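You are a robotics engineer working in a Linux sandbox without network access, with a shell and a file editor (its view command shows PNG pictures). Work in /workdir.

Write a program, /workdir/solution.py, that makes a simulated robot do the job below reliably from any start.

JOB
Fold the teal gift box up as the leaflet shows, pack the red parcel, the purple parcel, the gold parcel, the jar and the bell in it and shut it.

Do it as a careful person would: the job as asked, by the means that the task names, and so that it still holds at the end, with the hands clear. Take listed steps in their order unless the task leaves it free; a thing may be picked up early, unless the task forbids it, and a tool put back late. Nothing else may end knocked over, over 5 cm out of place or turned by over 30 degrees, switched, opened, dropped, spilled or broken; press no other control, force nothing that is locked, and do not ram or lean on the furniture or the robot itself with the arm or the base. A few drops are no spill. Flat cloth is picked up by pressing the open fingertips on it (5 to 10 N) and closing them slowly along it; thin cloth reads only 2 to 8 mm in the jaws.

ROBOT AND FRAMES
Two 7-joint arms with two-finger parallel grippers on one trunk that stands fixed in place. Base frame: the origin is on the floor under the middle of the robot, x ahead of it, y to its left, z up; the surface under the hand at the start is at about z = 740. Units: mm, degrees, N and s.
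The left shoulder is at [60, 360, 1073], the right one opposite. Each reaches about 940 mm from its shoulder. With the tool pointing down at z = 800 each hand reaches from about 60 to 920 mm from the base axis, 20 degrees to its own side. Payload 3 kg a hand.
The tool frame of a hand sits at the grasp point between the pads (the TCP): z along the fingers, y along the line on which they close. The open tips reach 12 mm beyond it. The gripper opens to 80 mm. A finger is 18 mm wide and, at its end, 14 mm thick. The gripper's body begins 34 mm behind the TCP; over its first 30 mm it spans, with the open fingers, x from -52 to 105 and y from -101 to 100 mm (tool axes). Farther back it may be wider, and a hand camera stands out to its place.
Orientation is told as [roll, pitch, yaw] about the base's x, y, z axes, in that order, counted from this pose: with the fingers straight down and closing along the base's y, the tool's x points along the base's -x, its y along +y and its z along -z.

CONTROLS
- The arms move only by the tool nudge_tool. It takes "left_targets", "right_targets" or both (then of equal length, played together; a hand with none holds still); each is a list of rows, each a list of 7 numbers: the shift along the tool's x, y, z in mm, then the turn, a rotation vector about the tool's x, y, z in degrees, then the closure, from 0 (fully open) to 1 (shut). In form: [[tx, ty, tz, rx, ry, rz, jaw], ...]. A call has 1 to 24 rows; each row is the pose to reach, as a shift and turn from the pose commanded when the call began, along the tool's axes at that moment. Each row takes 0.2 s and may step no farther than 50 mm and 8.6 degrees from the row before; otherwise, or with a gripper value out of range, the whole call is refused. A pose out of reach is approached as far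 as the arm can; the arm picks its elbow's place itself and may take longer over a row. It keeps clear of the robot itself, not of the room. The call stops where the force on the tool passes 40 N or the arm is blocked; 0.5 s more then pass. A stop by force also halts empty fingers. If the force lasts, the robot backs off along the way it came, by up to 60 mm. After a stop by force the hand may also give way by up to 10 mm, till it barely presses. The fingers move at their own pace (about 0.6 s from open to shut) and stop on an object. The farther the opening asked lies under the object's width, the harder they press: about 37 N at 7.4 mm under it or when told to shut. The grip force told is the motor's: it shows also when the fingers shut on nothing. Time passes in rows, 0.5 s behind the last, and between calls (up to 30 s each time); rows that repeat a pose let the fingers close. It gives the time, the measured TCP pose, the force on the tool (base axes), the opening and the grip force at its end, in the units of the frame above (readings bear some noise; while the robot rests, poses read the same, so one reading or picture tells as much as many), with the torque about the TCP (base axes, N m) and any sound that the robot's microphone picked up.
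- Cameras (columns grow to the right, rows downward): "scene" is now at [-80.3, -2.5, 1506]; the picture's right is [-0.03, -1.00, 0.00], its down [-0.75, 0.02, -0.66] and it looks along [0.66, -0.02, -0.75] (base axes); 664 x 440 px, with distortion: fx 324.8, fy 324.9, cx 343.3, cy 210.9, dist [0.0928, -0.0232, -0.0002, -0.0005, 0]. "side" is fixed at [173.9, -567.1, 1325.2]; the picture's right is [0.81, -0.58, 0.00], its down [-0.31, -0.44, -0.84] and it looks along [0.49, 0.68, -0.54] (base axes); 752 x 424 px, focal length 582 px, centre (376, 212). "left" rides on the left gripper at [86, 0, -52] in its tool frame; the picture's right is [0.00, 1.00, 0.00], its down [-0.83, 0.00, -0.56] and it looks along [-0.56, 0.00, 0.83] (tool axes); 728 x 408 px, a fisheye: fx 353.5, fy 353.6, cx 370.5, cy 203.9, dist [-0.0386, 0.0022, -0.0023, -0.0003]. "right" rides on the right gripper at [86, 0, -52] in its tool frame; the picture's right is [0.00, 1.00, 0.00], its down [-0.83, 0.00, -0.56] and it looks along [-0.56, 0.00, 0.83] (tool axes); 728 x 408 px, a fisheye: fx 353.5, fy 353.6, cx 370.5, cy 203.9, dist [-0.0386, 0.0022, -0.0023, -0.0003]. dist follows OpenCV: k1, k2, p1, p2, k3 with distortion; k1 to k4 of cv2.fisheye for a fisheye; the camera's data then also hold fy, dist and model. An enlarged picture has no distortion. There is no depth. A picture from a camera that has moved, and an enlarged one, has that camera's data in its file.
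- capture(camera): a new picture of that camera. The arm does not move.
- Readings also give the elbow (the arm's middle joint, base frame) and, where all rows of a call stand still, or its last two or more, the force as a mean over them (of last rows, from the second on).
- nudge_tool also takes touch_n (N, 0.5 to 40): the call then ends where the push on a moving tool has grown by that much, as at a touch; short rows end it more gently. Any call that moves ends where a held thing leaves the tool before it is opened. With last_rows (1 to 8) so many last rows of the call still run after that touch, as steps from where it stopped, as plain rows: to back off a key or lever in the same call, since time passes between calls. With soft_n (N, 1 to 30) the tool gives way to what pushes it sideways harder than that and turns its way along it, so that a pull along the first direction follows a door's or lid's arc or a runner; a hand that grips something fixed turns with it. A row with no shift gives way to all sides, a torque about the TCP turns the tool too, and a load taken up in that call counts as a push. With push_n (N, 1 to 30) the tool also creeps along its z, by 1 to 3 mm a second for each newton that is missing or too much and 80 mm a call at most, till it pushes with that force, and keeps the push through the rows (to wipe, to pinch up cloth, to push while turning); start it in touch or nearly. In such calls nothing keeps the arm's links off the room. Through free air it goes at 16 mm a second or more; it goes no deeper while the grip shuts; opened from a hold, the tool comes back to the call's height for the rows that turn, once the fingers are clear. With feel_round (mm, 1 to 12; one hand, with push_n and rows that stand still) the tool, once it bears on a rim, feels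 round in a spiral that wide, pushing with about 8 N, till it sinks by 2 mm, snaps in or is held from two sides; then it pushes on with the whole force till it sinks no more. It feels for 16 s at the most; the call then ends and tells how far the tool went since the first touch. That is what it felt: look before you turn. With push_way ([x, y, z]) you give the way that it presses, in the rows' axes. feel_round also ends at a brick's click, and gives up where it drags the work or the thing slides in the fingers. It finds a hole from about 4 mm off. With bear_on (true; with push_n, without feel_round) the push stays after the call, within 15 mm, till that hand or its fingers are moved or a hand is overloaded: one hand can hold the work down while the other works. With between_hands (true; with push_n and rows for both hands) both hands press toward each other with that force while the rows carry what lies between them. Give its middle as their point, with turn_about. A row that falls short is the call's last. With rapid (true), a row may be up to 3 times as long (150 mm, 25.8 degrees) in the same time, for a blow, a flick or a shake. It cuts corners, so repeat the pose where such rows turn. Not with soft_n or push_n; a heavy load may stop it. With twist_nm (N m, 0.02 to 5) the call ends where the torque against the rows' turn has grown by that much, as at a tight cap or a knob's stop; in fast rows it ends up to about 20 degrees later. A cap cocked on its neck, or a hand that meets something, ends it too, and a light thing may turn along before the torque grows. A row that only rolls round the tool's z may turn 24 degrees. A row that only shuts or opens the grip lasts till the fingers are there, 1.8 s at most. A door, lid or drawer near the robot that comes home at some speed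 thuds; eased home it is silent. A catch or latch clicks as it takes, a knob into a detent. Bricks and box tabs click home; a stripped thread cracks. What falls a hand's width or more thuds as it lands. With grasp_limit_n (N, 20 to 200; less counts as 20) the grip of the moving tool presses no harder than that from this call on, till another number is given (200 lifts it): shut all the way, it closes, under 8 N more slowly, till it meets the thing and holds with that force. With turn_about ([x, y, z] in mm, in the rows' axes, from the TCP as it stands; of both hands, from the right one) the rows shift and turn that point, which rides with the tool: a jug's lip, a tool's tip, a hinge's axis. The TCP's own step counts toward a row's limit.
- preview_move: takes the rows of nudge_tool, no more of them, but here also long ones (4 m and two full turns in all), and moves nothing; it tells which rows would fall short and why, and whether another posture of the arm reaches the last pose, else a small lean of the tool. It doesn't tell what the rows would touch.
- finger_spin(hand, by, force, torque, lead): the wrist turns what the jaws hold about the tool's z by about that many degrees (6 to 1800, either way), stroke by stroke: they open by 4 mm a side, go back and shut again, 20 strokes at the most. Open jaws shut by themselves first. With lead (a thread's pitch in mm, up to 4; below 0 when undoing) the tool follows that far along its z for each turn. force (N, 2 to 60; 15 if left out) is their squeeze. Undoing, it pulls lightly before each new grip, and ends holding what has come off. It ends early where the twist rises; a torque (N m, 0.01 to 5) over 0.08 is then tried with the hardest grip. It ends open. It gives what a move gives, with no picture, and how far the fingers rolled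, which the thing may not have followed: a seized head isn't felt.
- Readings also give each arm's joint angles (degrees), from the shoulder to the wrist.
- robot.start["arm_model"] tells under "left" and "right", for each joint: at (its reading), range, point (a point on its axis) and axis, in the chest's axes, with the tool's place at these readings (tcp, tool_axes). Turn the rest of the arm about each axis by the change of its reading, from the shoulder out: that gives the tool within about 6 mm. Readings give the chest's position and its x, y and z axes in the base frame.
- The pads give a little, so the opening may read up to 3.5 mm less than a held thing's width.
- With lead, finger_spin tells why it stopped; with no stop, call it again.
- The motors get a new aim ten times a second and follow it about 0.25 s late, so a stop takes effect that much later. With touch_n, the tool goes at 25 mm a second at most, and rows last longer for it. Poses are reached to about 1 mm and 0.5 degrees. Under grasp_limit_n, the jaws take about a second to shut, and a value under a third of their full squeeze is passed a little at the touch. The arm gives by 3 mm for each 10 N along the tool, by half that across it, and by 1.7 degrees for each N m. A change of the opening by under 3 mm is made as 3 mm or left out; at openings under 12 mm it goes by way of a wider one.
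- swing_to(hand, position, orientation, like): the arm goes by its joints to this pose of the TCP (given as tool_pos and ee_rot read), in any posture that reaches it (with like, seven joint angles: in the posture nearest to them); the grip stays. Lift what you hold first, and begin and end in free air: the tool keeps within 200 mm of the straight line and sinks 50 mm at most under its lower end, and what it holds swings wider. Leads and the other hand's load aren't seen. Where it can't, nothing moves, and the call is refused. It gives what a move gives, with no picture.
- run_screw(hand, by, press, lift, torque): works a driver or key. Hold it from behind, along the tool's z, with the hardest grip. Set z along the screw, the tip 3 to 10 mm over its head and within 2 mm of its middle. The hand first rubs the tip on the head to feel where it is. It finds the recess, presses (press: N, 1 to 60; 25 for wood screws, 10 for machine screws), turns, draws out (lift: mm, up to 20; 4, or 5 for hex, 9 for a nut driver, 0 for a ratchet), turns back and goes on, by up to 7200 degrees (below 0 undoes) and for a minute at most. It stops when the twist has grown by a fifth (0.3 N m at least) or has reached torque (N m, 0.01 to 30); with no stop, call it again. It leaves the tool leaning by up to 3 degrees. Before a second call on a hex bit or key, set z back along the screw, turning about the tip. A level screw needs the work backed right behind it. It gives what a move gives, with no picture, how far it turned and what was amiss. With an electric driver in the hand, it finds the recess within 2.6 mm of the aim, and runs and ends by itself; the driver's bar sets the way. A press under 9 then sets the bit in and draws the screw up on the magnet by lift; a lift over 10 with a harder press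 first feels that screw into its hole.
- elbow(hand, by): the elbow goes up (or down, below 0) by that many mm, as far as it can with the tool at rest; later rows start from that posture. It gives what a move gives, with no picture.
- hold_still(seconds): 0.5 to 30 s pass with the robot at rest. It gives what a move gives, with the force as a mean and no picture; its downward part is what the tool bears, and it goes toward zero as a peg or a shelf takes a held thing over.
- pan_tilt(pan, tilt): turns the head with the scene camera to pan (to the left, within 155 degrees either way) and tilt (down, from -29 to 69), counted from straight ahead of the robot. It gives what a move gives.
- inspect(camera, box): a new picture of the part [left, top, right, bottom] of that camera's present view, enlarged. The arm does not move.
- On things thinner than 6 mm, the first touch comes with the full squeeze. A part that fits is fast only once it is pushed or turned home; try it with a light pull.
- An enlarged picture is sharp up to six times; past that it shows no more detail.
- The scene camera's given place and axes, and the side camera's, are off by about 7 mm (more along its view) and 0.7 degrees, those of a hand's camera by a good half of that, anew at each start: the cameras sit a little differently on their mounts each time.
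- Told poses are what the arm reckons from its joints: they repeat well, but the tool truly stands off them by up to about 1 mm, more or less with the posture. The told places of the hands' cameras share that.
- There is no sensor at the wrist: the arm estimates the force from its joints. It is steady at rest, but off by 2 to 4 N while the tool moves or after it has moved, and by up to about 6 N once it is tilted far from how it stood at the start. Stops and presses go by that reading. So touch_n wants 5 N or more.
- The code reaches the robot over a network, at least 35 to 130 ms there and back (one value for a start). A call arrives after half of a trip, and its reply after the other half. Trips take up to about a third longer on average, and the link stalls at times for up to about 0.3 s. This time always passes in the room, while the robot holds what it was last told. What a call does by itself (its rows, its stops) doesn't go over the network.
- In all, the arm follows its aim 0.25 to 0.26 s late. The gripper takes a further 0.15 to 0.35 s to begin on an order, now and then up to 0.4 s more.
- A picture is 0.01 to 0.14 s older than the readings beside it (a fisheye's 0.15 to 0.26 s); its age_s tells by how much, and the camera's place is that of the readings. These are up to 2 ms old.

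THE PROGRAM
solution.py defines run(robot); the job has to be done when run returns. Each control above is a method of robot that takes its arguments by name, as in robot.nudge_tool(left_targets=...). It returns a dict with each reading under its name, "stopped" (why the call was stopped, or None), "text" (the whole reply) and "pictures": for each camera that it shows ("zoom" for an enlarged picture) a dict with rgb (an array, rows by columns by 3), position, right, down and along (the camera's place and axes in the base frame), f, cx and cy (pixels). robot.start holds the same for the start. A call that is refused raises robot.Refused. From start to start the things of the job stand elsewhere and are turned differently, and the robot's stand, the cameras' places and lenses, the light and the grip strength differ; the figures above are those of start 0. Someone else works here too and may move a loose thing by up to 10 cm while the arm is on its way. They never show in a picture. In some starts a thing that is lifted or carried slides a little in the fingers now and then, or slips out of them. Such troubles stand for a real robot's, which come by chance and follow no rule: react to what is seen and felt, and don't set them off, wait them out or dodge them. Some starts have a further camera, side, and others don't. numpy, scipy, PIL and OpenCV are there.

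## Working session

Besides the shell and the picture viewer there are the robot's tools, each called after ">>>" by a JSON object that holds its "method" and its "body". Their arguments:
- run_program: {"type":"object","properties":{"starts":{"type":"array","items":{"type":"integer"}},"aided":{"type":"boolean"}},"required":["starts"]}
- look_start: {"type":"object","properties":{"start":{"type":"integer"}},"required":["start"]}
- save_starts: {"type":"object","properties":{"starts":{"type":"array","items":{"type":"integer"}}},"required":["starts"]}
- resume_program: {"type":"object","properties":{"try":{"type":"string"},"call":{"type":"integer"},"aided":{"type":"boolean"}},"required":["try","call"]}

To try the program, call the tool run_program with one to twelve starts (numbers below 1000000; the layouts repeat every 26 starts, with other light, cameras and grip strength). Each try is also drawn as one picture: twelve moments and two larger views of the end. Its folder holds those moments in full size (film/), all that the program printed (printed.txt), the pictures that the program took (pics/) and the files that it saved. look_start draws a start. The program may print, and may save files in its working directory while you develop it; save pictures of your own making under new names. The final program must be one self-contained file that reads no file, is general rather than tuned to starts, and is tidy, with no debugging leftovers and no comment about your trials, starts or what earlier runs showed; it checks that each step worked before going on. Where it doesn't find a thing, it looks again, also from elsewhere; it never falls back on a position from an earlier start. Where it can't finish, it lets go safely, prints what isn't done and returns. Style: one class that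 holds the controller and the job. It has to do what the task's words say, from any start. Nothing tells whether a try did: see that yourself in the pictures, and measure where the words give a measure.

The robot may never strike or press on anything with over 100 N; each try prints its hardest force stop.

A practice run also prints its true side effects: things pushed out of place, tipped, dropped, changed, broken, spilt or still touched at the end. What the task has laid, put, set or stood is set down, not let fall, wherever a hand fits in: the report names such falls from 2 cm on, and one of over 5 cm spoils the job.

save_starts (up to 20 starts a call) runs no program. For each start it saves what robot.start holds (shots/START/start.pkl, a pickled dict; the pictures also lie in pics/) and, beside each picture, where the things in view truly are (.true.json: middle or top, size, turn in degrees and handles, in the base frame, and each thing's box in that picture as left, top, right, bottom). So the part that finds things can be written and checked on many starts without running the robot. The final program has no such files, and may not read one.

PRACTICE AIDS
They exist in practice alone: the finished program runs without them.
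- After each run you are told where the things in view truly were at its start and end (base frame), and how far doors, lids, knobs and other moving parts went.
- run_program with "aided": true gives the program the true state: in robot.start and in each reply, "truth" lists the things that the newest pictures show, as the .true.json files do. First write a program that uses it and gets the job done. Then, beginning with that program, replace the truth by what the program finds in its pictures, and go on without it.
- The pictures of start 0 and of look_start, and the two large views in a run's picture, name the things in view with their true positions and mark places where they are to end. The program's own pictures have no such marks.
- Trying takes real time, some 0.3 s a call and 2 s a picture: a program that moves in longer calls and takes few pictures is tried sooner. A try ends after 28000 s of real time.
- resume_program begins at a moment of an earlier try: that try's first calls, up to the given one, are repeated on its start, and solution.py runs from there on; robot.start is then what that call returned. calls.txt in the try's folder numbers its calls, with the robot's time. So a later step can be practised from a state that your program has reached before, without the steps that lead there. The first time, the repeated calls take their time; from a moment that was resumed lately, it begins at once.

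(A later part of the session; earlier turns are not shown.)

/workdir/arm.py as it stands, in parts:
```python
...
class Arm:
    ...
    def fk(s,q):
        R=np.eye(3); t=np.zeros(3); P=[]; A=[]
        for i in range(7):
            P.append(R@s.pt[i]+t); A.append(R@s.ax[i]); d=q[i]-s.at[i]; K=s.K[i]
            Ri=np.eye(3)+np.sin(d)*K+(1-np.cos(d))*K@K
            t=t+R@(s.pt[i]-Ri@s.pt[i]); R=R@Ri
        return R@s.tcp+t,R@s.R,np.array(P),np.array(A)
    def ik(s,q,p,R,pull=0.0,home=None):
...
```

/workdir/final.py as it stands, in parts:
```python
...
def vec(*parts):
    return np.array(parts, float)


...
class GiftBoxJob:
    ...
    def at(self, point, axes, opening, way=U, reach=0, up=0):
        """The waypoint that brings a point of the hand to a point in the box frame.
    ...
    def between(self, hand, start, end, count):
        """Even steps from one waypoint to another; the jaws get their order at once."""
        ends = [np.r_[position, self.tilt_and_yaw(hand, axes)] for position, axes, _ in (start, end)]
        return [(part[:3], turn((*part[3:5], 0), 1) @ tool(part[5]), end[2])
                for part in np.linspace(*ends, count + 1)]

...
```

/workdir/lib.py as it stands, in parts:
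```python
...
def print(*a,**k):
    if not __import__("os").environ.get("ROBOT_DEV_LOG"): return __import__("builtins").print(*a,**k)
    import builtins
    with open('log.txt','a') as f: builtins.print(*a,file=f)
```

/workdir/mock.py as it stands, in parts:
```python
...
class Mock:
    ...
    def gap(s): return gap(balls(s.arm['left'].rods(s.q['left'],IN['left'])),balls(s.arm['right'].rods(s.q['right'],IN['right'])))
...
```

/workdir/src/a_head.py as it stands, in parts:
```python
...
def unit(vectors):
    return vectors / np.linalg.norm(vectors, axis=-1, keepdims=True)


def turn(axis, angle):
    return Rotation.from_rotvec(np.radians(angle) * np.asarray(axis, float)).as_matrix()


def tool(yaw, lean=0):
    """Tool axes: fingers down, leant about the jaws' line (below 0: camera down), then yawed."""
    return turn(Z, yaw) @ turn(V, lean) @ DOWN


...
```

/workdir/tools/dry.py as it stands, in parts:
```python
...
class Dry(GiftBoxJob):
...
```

```bash
cd /workdir && cat > /tmp/sw.py <<'E'
import sys; sys.path.insert(0,'/workdir/tools')
from dry import *
from mock import *
j=Dry(0); m=j.robot
def swivel(h,q):
    t,R,P,A=m.arm[h].fk(q); S,E,W=P[0],P[3],P[4]; a=unit(W-S); e=unit(E-S-a*((E-S)@a)); out=unit(np.cross(Z,a))*(1 if h=='left' else -1)
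    return np.degrees(np.arcsin(e@out))
def solve(h,w,sw):
    a=m.arm[h]; q=np.radians([10,30,10,120,0,40,0.]); 
    t,R,_,_=a.fk(q)
    for x in j.between(-1 if h=='left' else 1,(t,R,0),w,14): q,e=a.ik(q,*x[:2])
    for i in range(150):
        d=sw-swivel(h,q)
        if abs(d)<.5: break
        p,R,P,A=a.fk(q); n=np.linalg.svd(np.vstack([np.cross(A,p-P).T/1000,A.T]))[2][-1]
        g=(swivel(h,q+n*.01)-swivel(h,q))/.01; q,e=a.ik(q+n*np.clip(d/g,-.06,.06),*w[:2])
    return q
for place in ((480,190),(523,312),(640,200),(440,260)):
  j.place=vec(*place,-90); print(place)
  for name,L,R in (('push',j.at(vec(-55,10,3),tool(0,-10),50,-U,8),j.at(vec(97,-20,12),tool(90),0)),('ear',j.at(vec(-55,10,3),tool(0,-10),50,-U,8),j.at(vec(100,-60,84),tool(90),0)),('lpush',j.at(vec(-97,-20,12),tool(90),0),j.at(vec(55,10,3),tool(180,-10),50,U,8)),('front',j.at(vec(-55,82,3),tool(0,-10),80,-U,8),j.at(vec(30,-68,71),turn(U,22)@tool(180,-14),80,-V,40))):
    o=[]
    for sl,sr in ((0,0),(15,15),(25,10),(25,25),(40,25),(40,40)):
        m.q={'left':solve('left',L,sl),'right':solve('right',R,sr)}; o.append(f"{m.gap():.0f}")
        if sl==sr==25: q=[np.degrees(m.q[h]).astype(int) for h in m.q]
    print('  ',name,*o,*q)
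E
export OMP_NUM_THREADS=1 OPENBLAS_NUM_THREADS=1; python /tmp/sw.py | sed 's/  */ /g'
```

```text
(480, 190)Traceback (most recent call last):
  File "/tmp/sw.py", line 20, in <module>
    for name,L,R in (('push',j.at(vec(-55,10,3),tool(0,-10),50,-U,8),j.at(vec(97,-20,12),tool(90),0)),('ear',j.at(vec(-55,10,3),tool(0,-10),50,-U,8),j.at(vec(100,-60,84),tool(90),0)),('lpush',j.at(vec(-97,-20,12),tool(90),0),j.at(vec(55,10,3),tool(180,-10),50,U,8)),('front',j.at(vec(-55,82,3),tool(0,-10),80,-U,8),j.at(vec(30,-68,71),turn(U,22)@tool(180,-14),80,-V,40))):
                                                                                                                                                                                                                                                                                                                                                                           ^^
TypeError: bad operand type for unary -: 'function'
```

```bash
cd /workdir && sed -i 's/^from mock import \*/from mock import closest/' /tmp/sw.py; export OMP_NUM_THREADS=1 OPENBLAS_NUM_THREADS=1; python /tmp/sw.py | sed 's/  */ /g'
```

```text
(480, 190)
 push -29 -2 -2 -2 -2 -2 [-39 37 40 141 -55 16 -40] [ 13 46 34 110 -43 37 76]
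 ear -57 16 24 24 24 24 [-39 37 40 141 -55 16 -40] [ 6 36 45 119 -40 40 77]
 lpush -2 -2 -2 -2 -2 -2 [-49 33 46 145 -69 25 59] [ 17 51 31 102 -36 28 -21]
 front -31 9 33 33 48 48 [-33 40 37 129 -41 21 -53] [ 13 40 39 113 -82 27 21]
(523, 312)
 push -33 -2 -2 -2 -2 -2 [-51 38 40 136 -43 20 -65] [ 31 60 28 77 -33 49 68]
 ear -51 -27 9 9 24 24 [-51 38 40 136 -43 20 -65] [ 27 49 33 88 -32 51 72]
 lpush -4 -2 -2 -2 -2 -2 [-60 35 44 139 -63 27 38] [ 34 68 26 65 -25 44 -29]
 front -29 -17 6 6 25 25 [-42 42 36 123 -33 26 -72] [ 31 54 31 85 -64 33 4]
(640, 200)
 push -3 -2 -2 -2 -2 -2 [-26 47 34 113 -30 28 -64] [ 18 60 28 77 -32 50 55]
 ear -54 -14 11 11 24 24 [-26 47 34 113 -30 28 -64] [ 13 48 34 90 -32 51 59]
 lpush -11 -2 -2 -2 -2 -2 [-33 42 36 118 -47 33 37] [ 22 68 26 63 -22 46 -43]
 front -25 -7 10 10 24 24 [-20 53 30 96 -24 36 -70] [ 16 52 31 90 -62 26 -8]
(440, 260)
 push -35 -2 -2 -2 -2 -2 [-54 35 42 148 -62 15 -44] [ 23 49 33 103 -40 39 80]
 ear -39 12 24 24 24 24 [-54 35 42 148 -62 15 -44] [ 19 39 40 111 -37 43 82]
 lpush -2 -2 -2 -2 -2 -2 [-65 31 49 152 -77 24 55] [ 26 54 30 95 -34 30 -16]
 front -25 -1 29 29 46 46 [-46 38 40 138 -47 19 -56] [ 24 44 37 106 -77 31 22]
```

```bash
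cd /workdir; ls; wc -l src/*.py final.py; cat tools/build.py
```

```text
__pycache__
arm.py
c2.py
c3.py
c4.py
c5.py
c6.py
can.py
final.py
fold.py
lib.py
m
mock.py
p
pics
prim.py
q
runs
shots
solution.py
src
start0
tools
trace.pkl
view
   117 src/a_head.py
    19 src/b_init.py
   202 src/c_see.py
    89 src/d_table.py
   136 src/e_move.py
    81 src/f_find.py
   198 src/g_sides.py
    82 src/h_front.py
   107 src/i_lid.py
   167 src/j_pack.py
    91 src/k_shut.py
    49 src/z_run.py
  1338 final.py
  2676 total
import glob
open('/workdir/final.py','w').write(''.join(open(f).read() for f in sorted(glob.glob('/workdir/src/*.py'))))
```

```bash
cd /workdir; cat src/a_head.py src/b_init.py src/c_see.py
```

```text
"""Fold the teal gift box, pack five presents into it and shut it.

Lengths are in mm and angles in degrees. The box frame has its origin on the table under the
middle of the box's base, u along the front wall, v toward the lid and z up. For the work the
blank is turned so that the lid points away from the robot; u then points to the robot's right.
A waypoint is (TCP position, tool axes, jaw opening) in the base frame.
"""
import re

import cv2
import numpy as np
from scipy.optimize import minimize
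from scipy.spatial.transform import Rotation

TABLE, TABLE_THICKNESS, LEAFLET_SLOPE = 740.0, 25.0, 0.35
CELL = 4
GRID = np.dstack(np.mgrid[100:1200:CELL, -600:900:CELL, TABLE:TABLE + 1][..., 0]).astype(float)
U, V, Z = np.eye(3)
DOWN = np.diag([-1.0, 1.0, -1.0])
HAND = {-1: 'left', 1: 'right'}
END = {-1: 'front', 1: 'back'}
SHOULDER = {-1: np.array([60.0, 360.0]), 1: np.array([60.0, -360.0])}
PARKED = {-1: np.array([480.0, 540.0, 1050.0]), 1: np.array([480.0, -540.0, 1050.0])}
PARKED_JOINTS = [-23, -9, 0, 135, 0, 54, -23]
TIP, PAD, VERTICAL_REACH, BATCH, CARRY = 12, 9, 785, 21, 56
HAND_BODY = [(x, y, z) for y in range(-100, 101, 25) for x, z in ((-19, -35), (19, -35), (-30, -100), (30, -100))]
HAND_BODY += [(x, y, z) for x in (-52, 108) for y in (-15, 15) for z in (-42, -80)]
CORNER_APPROACH = (45, 45), (10, 25), (6, 5), (6, 0)

SIDE_U, SIDE_HEIGHT, EAR_V = 121.5, 44.5, 71.0
FRONT_V, BACK_V, LID_V, FLAP_V = -74.0, 74.2, 119.3, 257.5
WING_U, WING_WIDTH = 116.4, 34.5

# Each panel: its parent and its outline on the flat blank, anticlockwise, the crease first.
PANELS = {
    'base': (None, [(-121.5, -74), (121.5, -74), (121.5, 74.2), (-121.5, 74.2)]),
    'front wall': ('base', [(121.5, -74), (-121.5, -74), (-121.5, -119), (121.5, -119)]),
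    'wall top': ('front wall', [(118, -119), (-118, -119), (-118, -126), (118, -126)]),
    'inner wall': ('wall top', [(117.5, -126), (-117.5, -126), (-116, -168.5), (116, -168.5)]),
    'back wall': ('base', [(-121, 74.2), (121, 74.2), (121, 119.3), (-121, 119.3)]),
    'lid': ('back wall', [(-116.4, 119.3), (116.4, 119.3), (116.4, 257.5), (-116.4, 257.5)]),
    'flap': ('lid', [(-110.5, 257.5), (110.5, 257.5), (99.5, 294), (-99.5, 294)]),
    'right side': ('base', [(121.5, 71), (121.5, -71), (165.7, -71), (165.7, 71)]),
    'right front ear': ('right side', [(164.5, -71), (124, -71), (124, -128.5), (154, -128.5),
                                       (164.5, -108)]),
    'right back ear': ('right side', [(124, 71), (164.5, 71), (164.5, 105), (154, 124.5),
                                      (124, 124.5)]),
    'right wing': ('lid', [(116.4, 250.5), (116.4, 126), (126, 130.5), (136, 141), (145, 153),
                           (152.5, 167), (152.5, 236)]),
}
PANELS.update({name.replace('right', 'left'): (parent.replace('right', 'left'),
                                               [(-u, v) for u, v in ring[1::-1] + ring[:1:-1]])
               for name, (parent, ring) in PANELS.items() if 'right' in name})


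def check(condition, trouble):
    if not condition:
        raise RuntimeError(trouble)


def vec(*parts):
    return np.array(parts, float)


def sin(angle):
    return np.sin(np.radians(angle))


def cos(angle):
    return np.cos(np.radians(angle))


def unit(vectors):
    return vectors / np.linalg.norm(vectors, axis=-1, keepdims=True)


def turn(axis, angle):
    return Rotation.from_rotvec(np.radians(angle) * np.asarray(axis, float)).as_matrix()


def tool(yaw, lean=0):
    """Tool axes: fingers down, leant about the jaws' line (below 0: camera down), then yawed."""
    return turn(Z, yaw) @ turn(V, lean) @ DOWN


def solid(*rings):
    """Points round a body of revolution, from (radius, height) pairs."""
    return np.array([(r * cos(a), r * sin(a), z) for r, z in rings for a in range(0, 360, 20)])


def raised(waypoint, by):
    return (waypoint[0] + by * Z, *waypoint[1:])


def patch(half_width, near, far, height):
    """Points that cover a level rectangle of the box frame."""
    return np.array([(u, v, height) for u in np.linspace(-half_width, half_width, 15)
                     for v in np.linspace(near, far, int((far - near) / 30) + 2)])


# The room that box and hands need while the tray is folded, the lid is folded and it is packed.
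FOLD_ZONE = np.r_[patch(245, -115, 115, 20), patch(152, -170, 296, 0)]
LID_ZONE = np.r_[patch(135, -90, 296, 0), patch(255, 150, 290, 20)]
PACK_ZONE = np.r_[patch(155, -80, 100, 0), patch(215, 100, 250, 30), patch(120, 200, 350, 190)]
PARCEL = np.array([(x, y, z) for x in (-49, 49) for y in (-23.5, 23.5) for z in (5, 33)], float)
# Each present: its shape; its hue, hue range and least saturation; its width where it is held,
# the fingertips' height there and the opening that holds it gently; in the box, the u
# where it comes down, the u to which it pushes, and its final u and v.
PRESENTS = {
    'red parcel': (PARCEL, (0, 22, 0.55), (50, 19, 46), (-72, -72, -72, 6)),
    'purple parcel': (PARCEL, (300, 38, 0.45), (50, 19, 46), (-4, -10, -4, 6)),
    'gold parcel': (PARCEL, (41, 18, 0.56), (50, 19, 46), (65, 35.5, 73, 6)),
    'jar': (solid((18, 2), (19.5, 30), (18, 33)), (108, 48, 0.22), (41, 17, 37), (22, 22, 22, -19)),
    'bell': (solid((19, 2), (18, 9), (14, 19), (4, 33)), (38, 18, 0.55), (12, 26, 3), (22, 22, 22, 30)),
}


class GiftBoxJob:
    """Sees the box and the presents, moves the two arms and does the job."""

    def __init__(self, robot):
        self.robot = robot
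        self.state = robot.start
        self.aim = {hand: self.measured(hand) for hand in HAND}
        self.place = vec(0, 0, 0)
        self.angle = dict.fromkeys(PANELS, 0.0)
        self.support = {}
        self.things = {}
        self.packed = {}
        self.floor = dict.fromkeys(HAND, 1.0)
        self.overview = self.region = self.bench = self.edge = self.table_end = None
        self.mount = {camera: np.zeros(6) for camera in ('scene', 'left', 'right')}
        self.outline = {name: np.array([(u, v, 0) for u, v in ring], float)
                        for name, (_, ring) in PANELS.items()}
        self.rim = self.sample_rim()

    # ------------------------------------------------------------------ cameras

    def camera(self, view):
        """A view's place and axes (as rows), corrected for how the camera sits on its mount."""
        axes = np.array([view['right'], view['down'], view['along']], float)
        error = self.mount[view['camera']]
        return view['position'] + error[:3] @ axes, turn(error[3:], -1) @ axes

    def project(self, view, points):
        origin, axes = self.camera(view)
        x, y, z = np.moveaxis((points - origin) @ axes.T, -1, 0)
        k = view.get('dist')
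        if view.get('model') == 'fisheye':
            radius = np.hypot(x, y) + 1e-9
            off = np.minimum(np.arctan2(radius, z), 1.5)
            gain = off * np.polyval([*k[::-1], 1], off * off) / radius
            x, y = x * gain, y * gain
        else:
            x, y = np.clip(np.array([x, y]) / np.maximum(z, 1), -1.4, 1.4)
            if k is not None:
                r2 = x * x + y * y
                gain = 1 + r2 * (k[0] + r2 * (k[1] + r2 * k[4]))
                x, y = (x * gain + 2 * k[2] * x * y + k[3] * (r2 + 2 * x * x),
                        y * gain + 2 * k[3] * x * y + k[2] * (r2 + 2 * y * y))
        return np.stack([view['f'] * x + view['cx'],
                         view.get('fy', view['f']) * y + view['cy']], -1)

    def sample(self, view, image, points):
        """The image's values at a two-dimensional array of points in the room."""
        pixels = self.project(view, points).astype(np.float32)
        return cv2.remap(image, pixels, None, cv2.INTER_LINEAR)

    @staticmethod
    def as_view(camera, picture):
        """A picture with its camera's name and two measures of teal: a contrast and a share."""
        red, green, blue = np.moveaxis(
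            cv2.GaussianBlur(picture['rgb'].astype(np.float32), (0, 0), 0.6), -1, 0)
        contrast = np.minimum(green, blue) - red
        return dict(picture, camera=camera, teal=np.dstack([contrast, contrast / (green + 25)]))

    def take(self, camera, points=None):
        """A new view; with points, enlarged to show just these."""
        if points is None:
            return self.as_view(camera, self.robot.capture(camera=camera)['pictures'][camera])
        pixels = self.project(self.overview, points)
        size = vec(*self.overview['rgb'].shape[1::-1])
        low, high = np.maximum(pixels.min(0) - 12, 0), np.minimum(pixels.max(0) + 12, size)
        reply = self.robot.inspect(camera=camera, box=[int(c) for c in (*low, *high)])
        return self.as_view(camera, reply['pictures']['zoom'])

    def cover(self, view, gain, bodies):
        """The sum of a gain image over the picture of some convex bodies."""
        hulls = [cv2.convexHull(np.int32(self.project(view, body) * 16)) for body in bodies]
        corners = np.vstack(hulls)[:, 0] // 16
        low = np.maximum(corners.min(0) - 2, 0)
        part = gain[low[1]:max(corners[:, 1].max() + 3, 0), low[0]:max(corners[:, 0].max() + 3, 0)]
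        if not part.size:
            return 0.0
        mask = np.zeros(part.shape, np.uint8)
        for hull in hulls:
            cv2.fillConvexPoly(mask, np.int32(hull - 16 * low), 1, shift=4)
        return float((part * mask).sum())

    @staticmethod
    def climb(score, guess, steps):
        """The (x, y, yaw) near a guess that scores best."""
        simplex = guess + np.vstack([np.zeros(3), np.diag(steps)])
        best = minimize(lambda place: -score(place), guess, method='Nelder-Mead', options=dict(
            initial_simplex=simplex, xatol=0.2, fatol=np.inf, maxfev=150))
        return best.x

    # ------------------------------------------------------------------ seeing the box

    def frames(self, place, angle):
        """For each panel, the turn and shift that take it from the flat blank into the room."""
        frames = {None: (turn(Z, place[2]), vec(place[0], place[1], TABLE + 1.5))}
        for name, (parent, _) in PANELS.items():
            axes, shift = frames[parent]
            start, end = self.outline[name][:2]
            fold = turn(unit(end - start), angle[name])
            frames[name] = axes @ fold, shift + axes @ (start - fold @ start)
        return frames

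    def panels(self, place):
        frames = self.frames(place, self.angle)
        return [ring @ frames[name][0].T + frames[name][1] for name, ring in self.outline.items()]

    def within(self, name, points):
        ring = self.outline[name]
        inward = np.cross(Z, np.roll(ring, -1, 0) - ring)
        return (points @ inward.T >= (ring * inward).sum(1)).all(-1)

    def sample_rim(self):
        """Points along the panels' edges: panel, place, outward way, and whether it is a cut."""
        rim = []
        for index, (name, ring) in enumerate(self.outline.items()):
            for start, end in zip(ring, np.roll(ring, -1, 0)):
                count = int(np.linalg.norm(end - start) / 6)
                outward = unit(np.cross(end - start, Z))
                for point in np.linspace(start, end, count + 1, endpoint=False)[1:]:
                    cut = not any(self.within(other, point + outward) for other in PANELS)
                    rim.append((index, point, outward, cut))
        return [np.array(column) for column in zip(*rim)]

    def edges(self, view, frames):
        """Where a view should show teal ending: panel, point and the way out of the teal."""
        index, flat, outward, cut = self.rim
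        origin = self.camera(view)[0]
        axes, shifts = (np.array([frames[name][i] for name in PANELS])[index] for i in (0, 1))
        points = np.einsum('nij,nj->ni', axes, flat) + shifts
        outward = np.einsum('nij,nj->ni', axes, outward)
        facing = (unit(origin - points) * axes[..., 2]).sum(1)
        points += 1.5 * np.sign(facing)[:, None] * axes[..., 2]
        back = unit(origin - points)
        across = unit(np.cross(np.cross(axes[..., 2], outward), back))
        across *= np.sign((across * outward).sum(1))[:, None]
        hidden, backed = np.zeros((2, len(points)), bool)
        for number, name in enumerate(PANELS):
            panel_axes, shift = frames[name]
            eye = (origin - shift) @ panel_axes
            for offset, flags in ((-2.0, hidden), (3.0, backed)):
                ray = (points + offset * across - origin) @ panel_axes
                reach = -eye[2] / np.where(ray[:, 2], ray[:, 2], 1e-9)
                hit = self.within(name, eye + reach[:, None] * ray) & (index != number)
                flags |= hit & (reach > 0) & ((reach < 1) | (flags is backed))
        lined = cut & ((outward * back).sum(1) > 0.4)
        seen = ~hidden & (lined | ~backed) & (abs(facing) > 0.2)
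        return index[seen], points[seen], across[seen]

    def offsets(self, view, points, across, radius):
        """How far out from each point the teal truly ends; nan where it doesn't nearby."""
        steps = np.arange(-radius - 2, radius + 2.1, 0.5)
        profile = self.sample(view, view['teal'], points[:, None] + steps[:, None] * across[:, None])
        contrast, share = np.moveaxis(profile, -1, 0)
        drop = contrast[:, 2:-6] + contrast[:, 3:-5] - contrast[:, 5:-3] - contrast[:, 6:-2]
        inner, outer = share[:, :-8], np.minimum(share[:, 7:-1], share[:, 8:])
        ends = (inner > 0.25) & (outer < np.minimum(inner - 0.2, 0.3)) & (outer != 0)
        ends[:, 1:-1] &= (drop[:, 1:-1] >= drop[:, :-2]) & (drop[:, 1:-1] > drop[:, 2:])
        ends[:, [0, -1]] = False
        best = np.where(ends, abs(steps[4:-4]), np.inf).argmin(1).clip(1, drop.shape[1] - 2)
        rows = np.arange(len(points))
        before, peak, after = (drop[rows, best + i] for i in (-1, 0, 1))
        fine = 0.25 * (after - before) / np.maximum(2 * peak - before - after, 1e-3)
        return np.where(ends[rows, best], steps[4:-4][best] + fine, np.nan)

    def moves_with(self, name):
        """For each panel, whether it turns with this panel's crease."""
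        moving = {None: False}
        for other, (parent, _) in PANELS.items():
            moving[other] = other == name or moving[parent]
        return np.array([moving[other] for other in PANELS])

    def fit(self, views, free, radii, mounts=False, ignored=()):
        """Fit the box's place, the free creases and, if asked, the cameras' mounts to the edges."""
        cameras = list(self.mount) if mounts else []
        spread = vec(50, 50, 20, *[12] * len(free), *[5, 5, 5, 0.5, 0.5, 0.5] * len(cameras))
        moved = np.r_[np.zeros(3 + len(free)), *(self.mount[camera] for camera in cameras)]
        trusted = sum(map(self.moves_with, ignored), np.zeros(len(PANELS))) == 0
        for radius in radii:
            frames = self.frames(self.place, self.angle)
            normal, pull = np.diag(spread ** -2), -moved * spread ** -2
            found, expected = np.zeros((2, len(PANELS)))
            for view in views:
                index, points, across = self.edges(view, frames)
                gap = self.offsets(view, points, across, radius)
                np.add.at(found, index, abs(gap) < 1.5)
                np.add.at(expected, index, 1)

                def swing(pivot):
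                    return np.radians(np.cross(points - pivot, across))

                slopes = [across[:, :2], swing(frames[None][1])[:, 2]]
                for name in free:
                    axes, shift = frames[name]
                    start, end = self.outline[name][:2] @ axes.T + shift
                    slopes.append(swing(start) @ unit(end - start) * self.moves_with(name)[index])
                origin, axes = self.camera(view)
                slopes += [-np.c_[across @ axes.T, swing(origin) @ axes.T] * (view['camera'] == c)
                           for c in cameras]
                slopes = np.column_stack(slopes)
                weight = np.nan_to_num(0.3 / (1 + (3 * gap / radius) ** 2) ** 2) * trusted[index]
                normal += slopes.T * weight @ slopes
                pull += slopes.T * weight @ np.nan_to_num(gap)
            step = np.linalg.solve(normal, pull)
            moved += step
            self.place = self.place + step[:3]
            for name, change in zip(free, step[3:]):
                self.angle[name] += change
            for camera, change in zip(cameras, step[3 + len(free):].reshape(-1, 6)):
                self.mount[camera] += change
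        self.support = dict(zip(PANELS, found))
        return found.sum(), expected.sum()

    def search_box(self, view, guesses):
        """Move the box's place to where its shape covers the most teal."""
        gain = np.clip((view['teal'][..., 1] - 0.22) * 8, -0.6, 1)

        def score(place):
            return self.cover(view, gain, self.panels(place))

        self.place = self.climb(score, max(guesses, key=score), (15, 15, 5))
```

```bash
cd /workdir; cat src/d_table.py src/e_move.py src/f_find.py
```

```text
    # ------------------------------------------------------------------ seeing the table

    def survey(self):
        """From the overview: the table's front edge, its right end and what stands in the way."""
        xs, ys = GRID[:, 0, 0], GRID[0, :, 1]
        colour = self.sample(self.overview, self.overview['rgb'], GRID).astype(np.float32)
        warmth = np.log((colour[..., 0] + 8) / (colour[..., 2] + 8))
        light = colour.mean(-1)
        near = abs(ys - self.place[1]) < 330
        beside = (abs(xs - self.place[0]) < 150)[:, None] & near & (warmth > 0.1)
        warmth -= np.median(warmth[beside])
        light /= np.median(light[beside])
        wood = (warmth > -0.18) & (light > 0.8)
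        lower_rim = xs[(wood[:, near].mean(1) > 0.3).argmax()] - CELL / 2
        eye = self.camera(self.overview)[0]
        self.edge = lower_rim + (lower_rim - eye[0]) * TABLE_THICKNESS / (eye[2] - TABLE)
        top = abs(xs - self.edge - 250) < 240
        grey = (np.median(warmth[top], 0) < -0.18) | (np.median(light[top], 0) < 0.4)
        self.table_end = ys[grey & (ys < self.place[1] - 300)].max(initial=ys[0])
        leftmost = max(panel[:, 1].max() for panel in self.panels(self.place))
        self.things['left side'] = vec(self.edge, leftmost + 520, 0), vec(900, 500, 60), 0
        paper = (warmth < -0.2) & (light > 0.8) & (self.sample(
            self.overview, self.overview['teal'], GRID)[..., 1] < 0.2)
        paper &= (abs(xs - self.edge - 450) < 150)[:, None] & (ys > self.table_end + 30)
        paper = cv2.morphologyEx(np.uint8(paper), cv2.MORPH_OPEN, np.ones((3, 3), np.uint8))
        labels = cv2.connectedComponents(paper)[1]
        ahead = labels[:, near][paper[:, near] > 0]
        if ahead.size:
            sheet = np.float32(GRID[labels == np.bincount(ahead).argmax(), :2])
            hull = cv2.approxPolyDP(cv2.convexHull(sheet), 6, True)[:, 0]
            start, end = min(zip(hull, np.roll(hull, -1, 0)), key=lambda e: e[1][1] - e[0][1])
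            yaw = np.degrees(np.arctan2(end[0] - start[0], start[1] - end[1]))
            middle = (start + end) / 2 + 200 * vec(cos(yaw), sin(yaw))
            half = vec(203, np.linalg.norm(end - start) / 2 + 5, 270)
            self.things['leaflet'] = vec(*middle, yaw), half, LEAFLET_SLOPE

    def clearance(self, points, but=()):
        """How far each point keeps from the things that stand on the table."""
        gaps = []
        for name, (place, half, slope) in self.things.items():
            if name not in but:
                local = (points - vec(*place[:2], TABLE)) @ turn(Z, place[2])
                local[..., 0] -= slope * local[..., 2]
                gaps.append((abs(local) - half).max(-1))
        return np.min(gaps, 0)

    @staticmethod
    def likeness(view, name):
        """For each pixel, 1 where it has a present's colour, 0 on a glint and -1 elsewhere."""
        hue, hue_range, least = PRESENTS[name][1]
        image = cv2.GaussianBlur(view['rgb'].astype(np.float32), (0, 0), 0.7)
        tone, saturation, _ = np.moveaxis(cv2.cvtColor(image + 3, cv2.COLOR_RGB2HSV), -1, 0)
        off = abs((tone - hue + 180) % 360 - 180)
        match = np.minimum((saturation - least) * 12, (hue_range - off) / 4)
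        return np.where((image.max(-1) > 240) & (match < 0), 0, np.clip(match, -1, 1))

    @staticmethod
    def body(name, place, lift=0):
        return PRESENTS[name][0] @ turn(Z, place[2]).T + vec(*place[:2], TABLE + lift)

    def match_present(self, name, view, gain, guesses, lift=0):
        """Where a present covers the most of its colour, and the share of it that is seen."""
        distance = np.linalg.norm(vec(*guesses[0][:2], TABLE) - view['position'])
        soft = cv2.GaussianBlur(gain, (0, 0), 2 * view['f'] / distance)

        def score(place):
            return self.cover(view, soft, [self.body(name, place, lift)])

        place = self.climb(score, self.climb(score, max(guesses, key=score), (8, 8, 12)), (2, 2, 3))
        seen, full = (self.cover(view, image, [self.body(name, place, lift)])
                      for image in (gain > 0, np.ones_like(gain)))
        return place, seen / max(full, 1)

    def search_present(self, name, view, region):
        """The likeliest place of a present in a region of the table, or None."""
        gain = self.likeness(view, name)
        if name == 'bell' and 'gold parcel' in self.things:
            hull = self.project(view, self.body('gold parcel', self.things['gold parcel'][0]))
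            cv2.fillConvexPoly(gain, cv2.convexHull(np.int32(hull)), -1)
        size = int(PRESENTS[name][0][:, 0].max() * 1.6 / CELL) | 1
        plan = cv2.blur(np.maximum(self.sample(view, gain, GRID + 20 * Z), 0), (size, size))
        x, y, _ = GRID[np.unravel_index((plan * region).argmax(), plan.shape)]
        place, share = self.match_present(name, view, gain,
                                          [vec(x, y, yaw) for yaw in range(0, 180, 15)])
        return place if share > 0.4 else None

    def note_present(self, name, place):
        self.things[name] = place, abs(PRESENTS[name][0]).max(0), 0


    # ------------------------------------------------------------------ moving

    def reading(self, hand, name):
        return np.array(self.state[f'{HAND[hand]}_{name}'], float)

    def opening(self, hand):
        return float(self.reading(hand, 'gripper_width'))

    def squeeze(self, hand):
        return float(self.reading(hand, 'grip_force'))

    def measured(self, hand):
        axes = Rotation.from_euler('xyz', self.reading(hand, 'ee_rot'), degrees=True).as_matrix()
        return self.reading(hand, 'tool_pos'), axes @ DOWN, self.opening(hand)

    def at(self, point, axes, opening, way=U, reach=0, up=0):
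        """The waypoint that brings a point of the hand to a point in the box frame.

        The hand's point lies `up` above the fingertips and `reach` from their middle, along
        whichever of the tool's x and y lies nearer to `way`.
        """
        along = way @ axes[:, :2]
        index = abs(along).argmax()
        offset = np.sign(along[index]) * reach * axes[:, index] + (TIP - up) * axes[:, 2]
        box = turn(Z, self.place[2])
        return vec(*self.place[:2], TABLE) + box @ (point - offset), box @ axes, opening

    @staticmethod
    def tilt_and_yaw(hand, axes):
        """Tool axes as a tilt and a yaw, the yaw counted within that wrist's range."""
        axis = np.cross(axes[:, 2], Z)
        size = np.linalg.norm(axis)
        tilt = axis / max(size, 1e-9) * np.degrees(np.arctan2(size, -axes[2, 2]))
        level = turn(tilt, -1) @ axes @ DOWN
        least = 65 * hand - 175
        yaw = np.degrees(np.arctan2(level[1, 0], level[0, 0]))
        return vec(*tilt[:2], (yaw - least) % 360 + least)

    def between(self, hand, start, end, count):
        """Even steps from one waypoint to another; the jaws get their order at once."""
        ends = [np.r_[position, self.tilt_and_yaw(hand, axes)] for position, axes, _ in (start, end)]
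        return [(part[:3], turn((*part[3:5], 0), 1) @ tool(part[5]), end[2])
                for part in np.linspace(*ends, count + 1)]

    def rows(self, ways, step, swing):
        """The hands' ways, cut into rows that are short enough and played together."""
        rows = {hand: [self.aim[hand]] for hand in ways}
        for ends in zip(*ways.values()):
            count = 1
            for hand, end in zip(ways, ends):
                turns = Rotation.from_matrix([axes for _, axes, _ in
                                              self.between(hand, rows[hand][-1], end, 8)])
                rate = 8 * np.degrees((turns[:-1].inv() * turns[1:]).magnitude().max())
                length = np.linalg.norm(end[0] - rows[hand][-1][0])
                count = max(count, int(max(rate / swing, length / step) + 0.999))
            for hand, end in zip(ways, ends):
                rows[hand] += self.between(hand, rows[hand][-1], end, count)[1:]
        return {hand: row[1:] for hand, row in rows.items()}

    def nudge(self, rows, **options):
        targets = {}
        for hand, row in rows.items():
            origin, frame, _ = self.aim[hand]
            targets[f'{HAND[hand]}_targets'] = [
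                np.r_[(position - origin) @ frame,
                      Rotation.from_matrix(frame.T @ axes).as_rotvec(degrees=True),
                      np.clip(1 - opening / 80, 0, 1)].tolist() for position, axes, opening in row]
        self.state = self.robot.nudge_tool(**targets, **options)
        halted = self.state['stopped'] or 'short by' in self.state['text']
        for hand, row in rows.items():
            self.aim[hand] = (*self.measured(hand)[:2], row[-1][2]) if halted else row[-1]

    def move(self, ways, step=40, swing=8.2, holding=False, **options):
        """Take each hand through its waypoints, all at the same pace.

        A stop is a trouble, unless card that was only being pushed has slid off the fingers.
        """
        rows = self.rows(ways, step, swing)
        while any(rows.values()):
            batch = {hand: row[:BATCH] for hand, row in rows.items()}
            self.nudge(batch, **options)
            stop, done = self.state['stopped'], BATCH
            if stop:
                check('left the tool' in stop and not holding, stop)
                done = max(int(re.search(r'\d+|$', stop).group() or 1) - 1, 1)
            else:
                check(all(np.linalg.norm(self.aim[hand][0] - row[-1][0]) < 15
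                          for hand, row in batch.items()), 'a pose is out of reach')
            rows = self.rows({hand: row[done:] for hand, row in rows.items()}, step, swing + 0.2)

    def go(self, hand, *waypoints, **options):
        self.move({hand: waypoints}, **options)

    def wait(self, seconds):
        self.state = self.robot.hold_still(seconds=seconds)

    def rise(self, hand, height):
        position = self.aim[hand][0]
        self.go(hand, raised(self.aim[hand], max(TABLE + height - position[2], 0)))

    def park(self, *hands):
        """Take hands up and out of the head camera's view of the table, the elbows upright."""
        self.move({hand: [raised(self.aim[hand], max(TABLE + 240 - self.aim[hand][0][2], 0)),
                          (PARKED[hand], tool(0), 80)] for hand in hands})
        for hand in hands:
            if abs(self.reading(hand, 'joint angles') - PARKED_JOINTS).max() > 25:
                self.state = self.robot.swing_to(hand=HAND[hand], position=PARKED[hand].tolist(),
                                                 orientation=[0, 0, 0], like=PARKED_JOINTS)
                self.aim[hand] = self.measured(hand)

    def back_off(self):
        """Loosen both grips and draw the hands out of the work."""
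        for hand in HAND:
            position, axes, opening = self.measured(hand)
            if position[2] < TABLE + 280:
                loose = position + 2 * Z, axes, min(opening + 8, 80)
                self.aim[hand] = position, axes, opening
                drawn = (position - 45 * axes[:, 2] + 25 * Z, *loose[1:])
                self.nudge(self.rows({hand: [loose] * 3 + [drawn, raised(drawn, 50)]}, 20, 8))
                self.aim[hand] = self.measured(hand)

    def attempt(self, step, *arguments):
        """Run a step; if it goes wrong, say so and back off."""
        try:
            step(*arguments)
        except (RuntimeError, self.robot.Refused) as trouble:
            print(f'{step.__name__}: {trouble}')
            self.back_off()
            return False
        return True

    def insist(self, tries, step, *arguments):
        """Run a step till it works."""
        check(any(self.attempt(step, *arguments) for _ in range(tries)),
              f'{step.__name__} does not work')

    # ------------------------------------------------------------------ finding the box

    def views(self):
        """The box enlarged by the head camera, and seen by the hands that are near it."""
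        views = [self.take('scene', np.vstack(self.panels(self.place)))]
        return views + [self.take(HAND[hand]) for hand in HAND if np.linalg.norm(
            self.aim[hand][0] - vec(*self.place[:2], TABLE)) < 480]

    def find_box(self, yaws):
        """Search the whole table for the box, turned about as one of these yaws."""
        self.overview = self.take('scene')
        teal = self.sample(self.overview, self.overview['teal'], GRID)[..., 1] > 0.33
        teal = cv2.morphologyEx(np.uint8(teal), cv2.MORPH_OPEN, np.ones((5, 5), np.uint8))
        check(teal.sum() * CELL ** 2 > 8000, 'the box is not in sight')
        x, y, _ = np.median(GRID[teal > 0], 0)
        shifts = range(-90, 91, 30)
        self.search_box(self.overview, [vec(x + dx, y + dy, yaw)
                                        for dx in shifts for dy in shifts for yaw in yaws])

    def match_box(self, views, creases):
        """Fit the place, then each crease within its range; tells the share of edges found."""
        self.fit(views, [], (16, 12, 8, 5), ignored=creases)
        for name, (low, high) in creases.items():
            def support(angle):
                frames = self.frames(self.place, {**self.angle, name: angle})
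                return sum(np.nansum(1 - (self.offsets(view, *self.edges(view, frames)[1:], 3) / 3) ** 2)
                           for view in views)

            self.angle[name] = max(np.linspace(low, high, int((high - low) / 4) + 1), key=support)
        found, expected = self.fit(views, list(creases), (5, 4, 3, 3))
        return found / max(expected, 100)

    def look(self, creases=None):
        """Measure the box's place and some creases anew; tells how far the box has moved."""
        before, angle = self.place, dict(self.angle)
        share = self.match_box(self.views(), creases or {})
        if share < 0.4:
            first = self.place, self.angle
            self.place, self.angle = before, angle
            self.find_box(before[2] + np.arange(-30, 31, 10))
            second = self.match_box(self.views(), creases or {})
            if second < share:
                self.place, self.angle = first
            check(max(share, second) > 0.2, 'the box is not seen well')
        return np.linalg.norm((self.place - before) * (1, 1, 3))

    def hover(self, ways, creases=None):
        """Bring hands to waypoints that ways() gives, and look, till the box is found to stay."""
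        for _ in range(4):
            self.move({hand: [waypoint] * 2 for hand, waypoint in ways().items()})
            if self.look(creases) < 25:
                return
        check(False, 'the box keeps moving')

    @staticmethod
    def reachable(hand, point):
        """The nearest point at which that hand can point down with ease."""
        way = point[:2] - SHOULDER[hand]
        return vec(*SHOULDER[hand] + unit(way) * np.clip(np.linalg.norm(way), 350, 750), point[2])

    def calibrate(self):
        """Find the flat blank, and from its edges how the three cameras sit on their mounts."""
        self.park(*HAND)
        self.find_box(range(-180, 180, 15))
        middle = np.vstack(self.panels(self.place)).mean(0) + 260 * Z
        views = self.views()[:1]
        self.go(-1, *[(self.reachable(-1, middle), tool(20, 20), 80)] * 2)
        views.append(self.take('left'))
        self.move({hand: [(self.reachable(hand, middle + shift), tool(yaw, lean), 80)] * 2
                   for hand, shift, yaw, lean in ((-1, vec(45, 130, 0), -110, 0),
                                                  (1, vec(-30, -270, 0), 80, -8))})
        views += [self.take('left'), self.take('right')]
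        for error in self.mount.values():
            error[:] = 0
        self.fit(views, [], (24, 18, 12, 8, 6, 4, 3, 3), mounts=True)
        for view in views:
            gaps = self.offsets(view, *self.edges(view, self.frames(self.place, self.angle))[1:], 3)
            check((abs(gaps) < 1.5).mean() > 0.35, 'the views of the box disagree')
        check(all(abs(error / (20, 20, 20, 2.5, 2.5, 2.5)).max() < 1
                  for error in self.mount.values()), 'the box has moved meanwhile')
```

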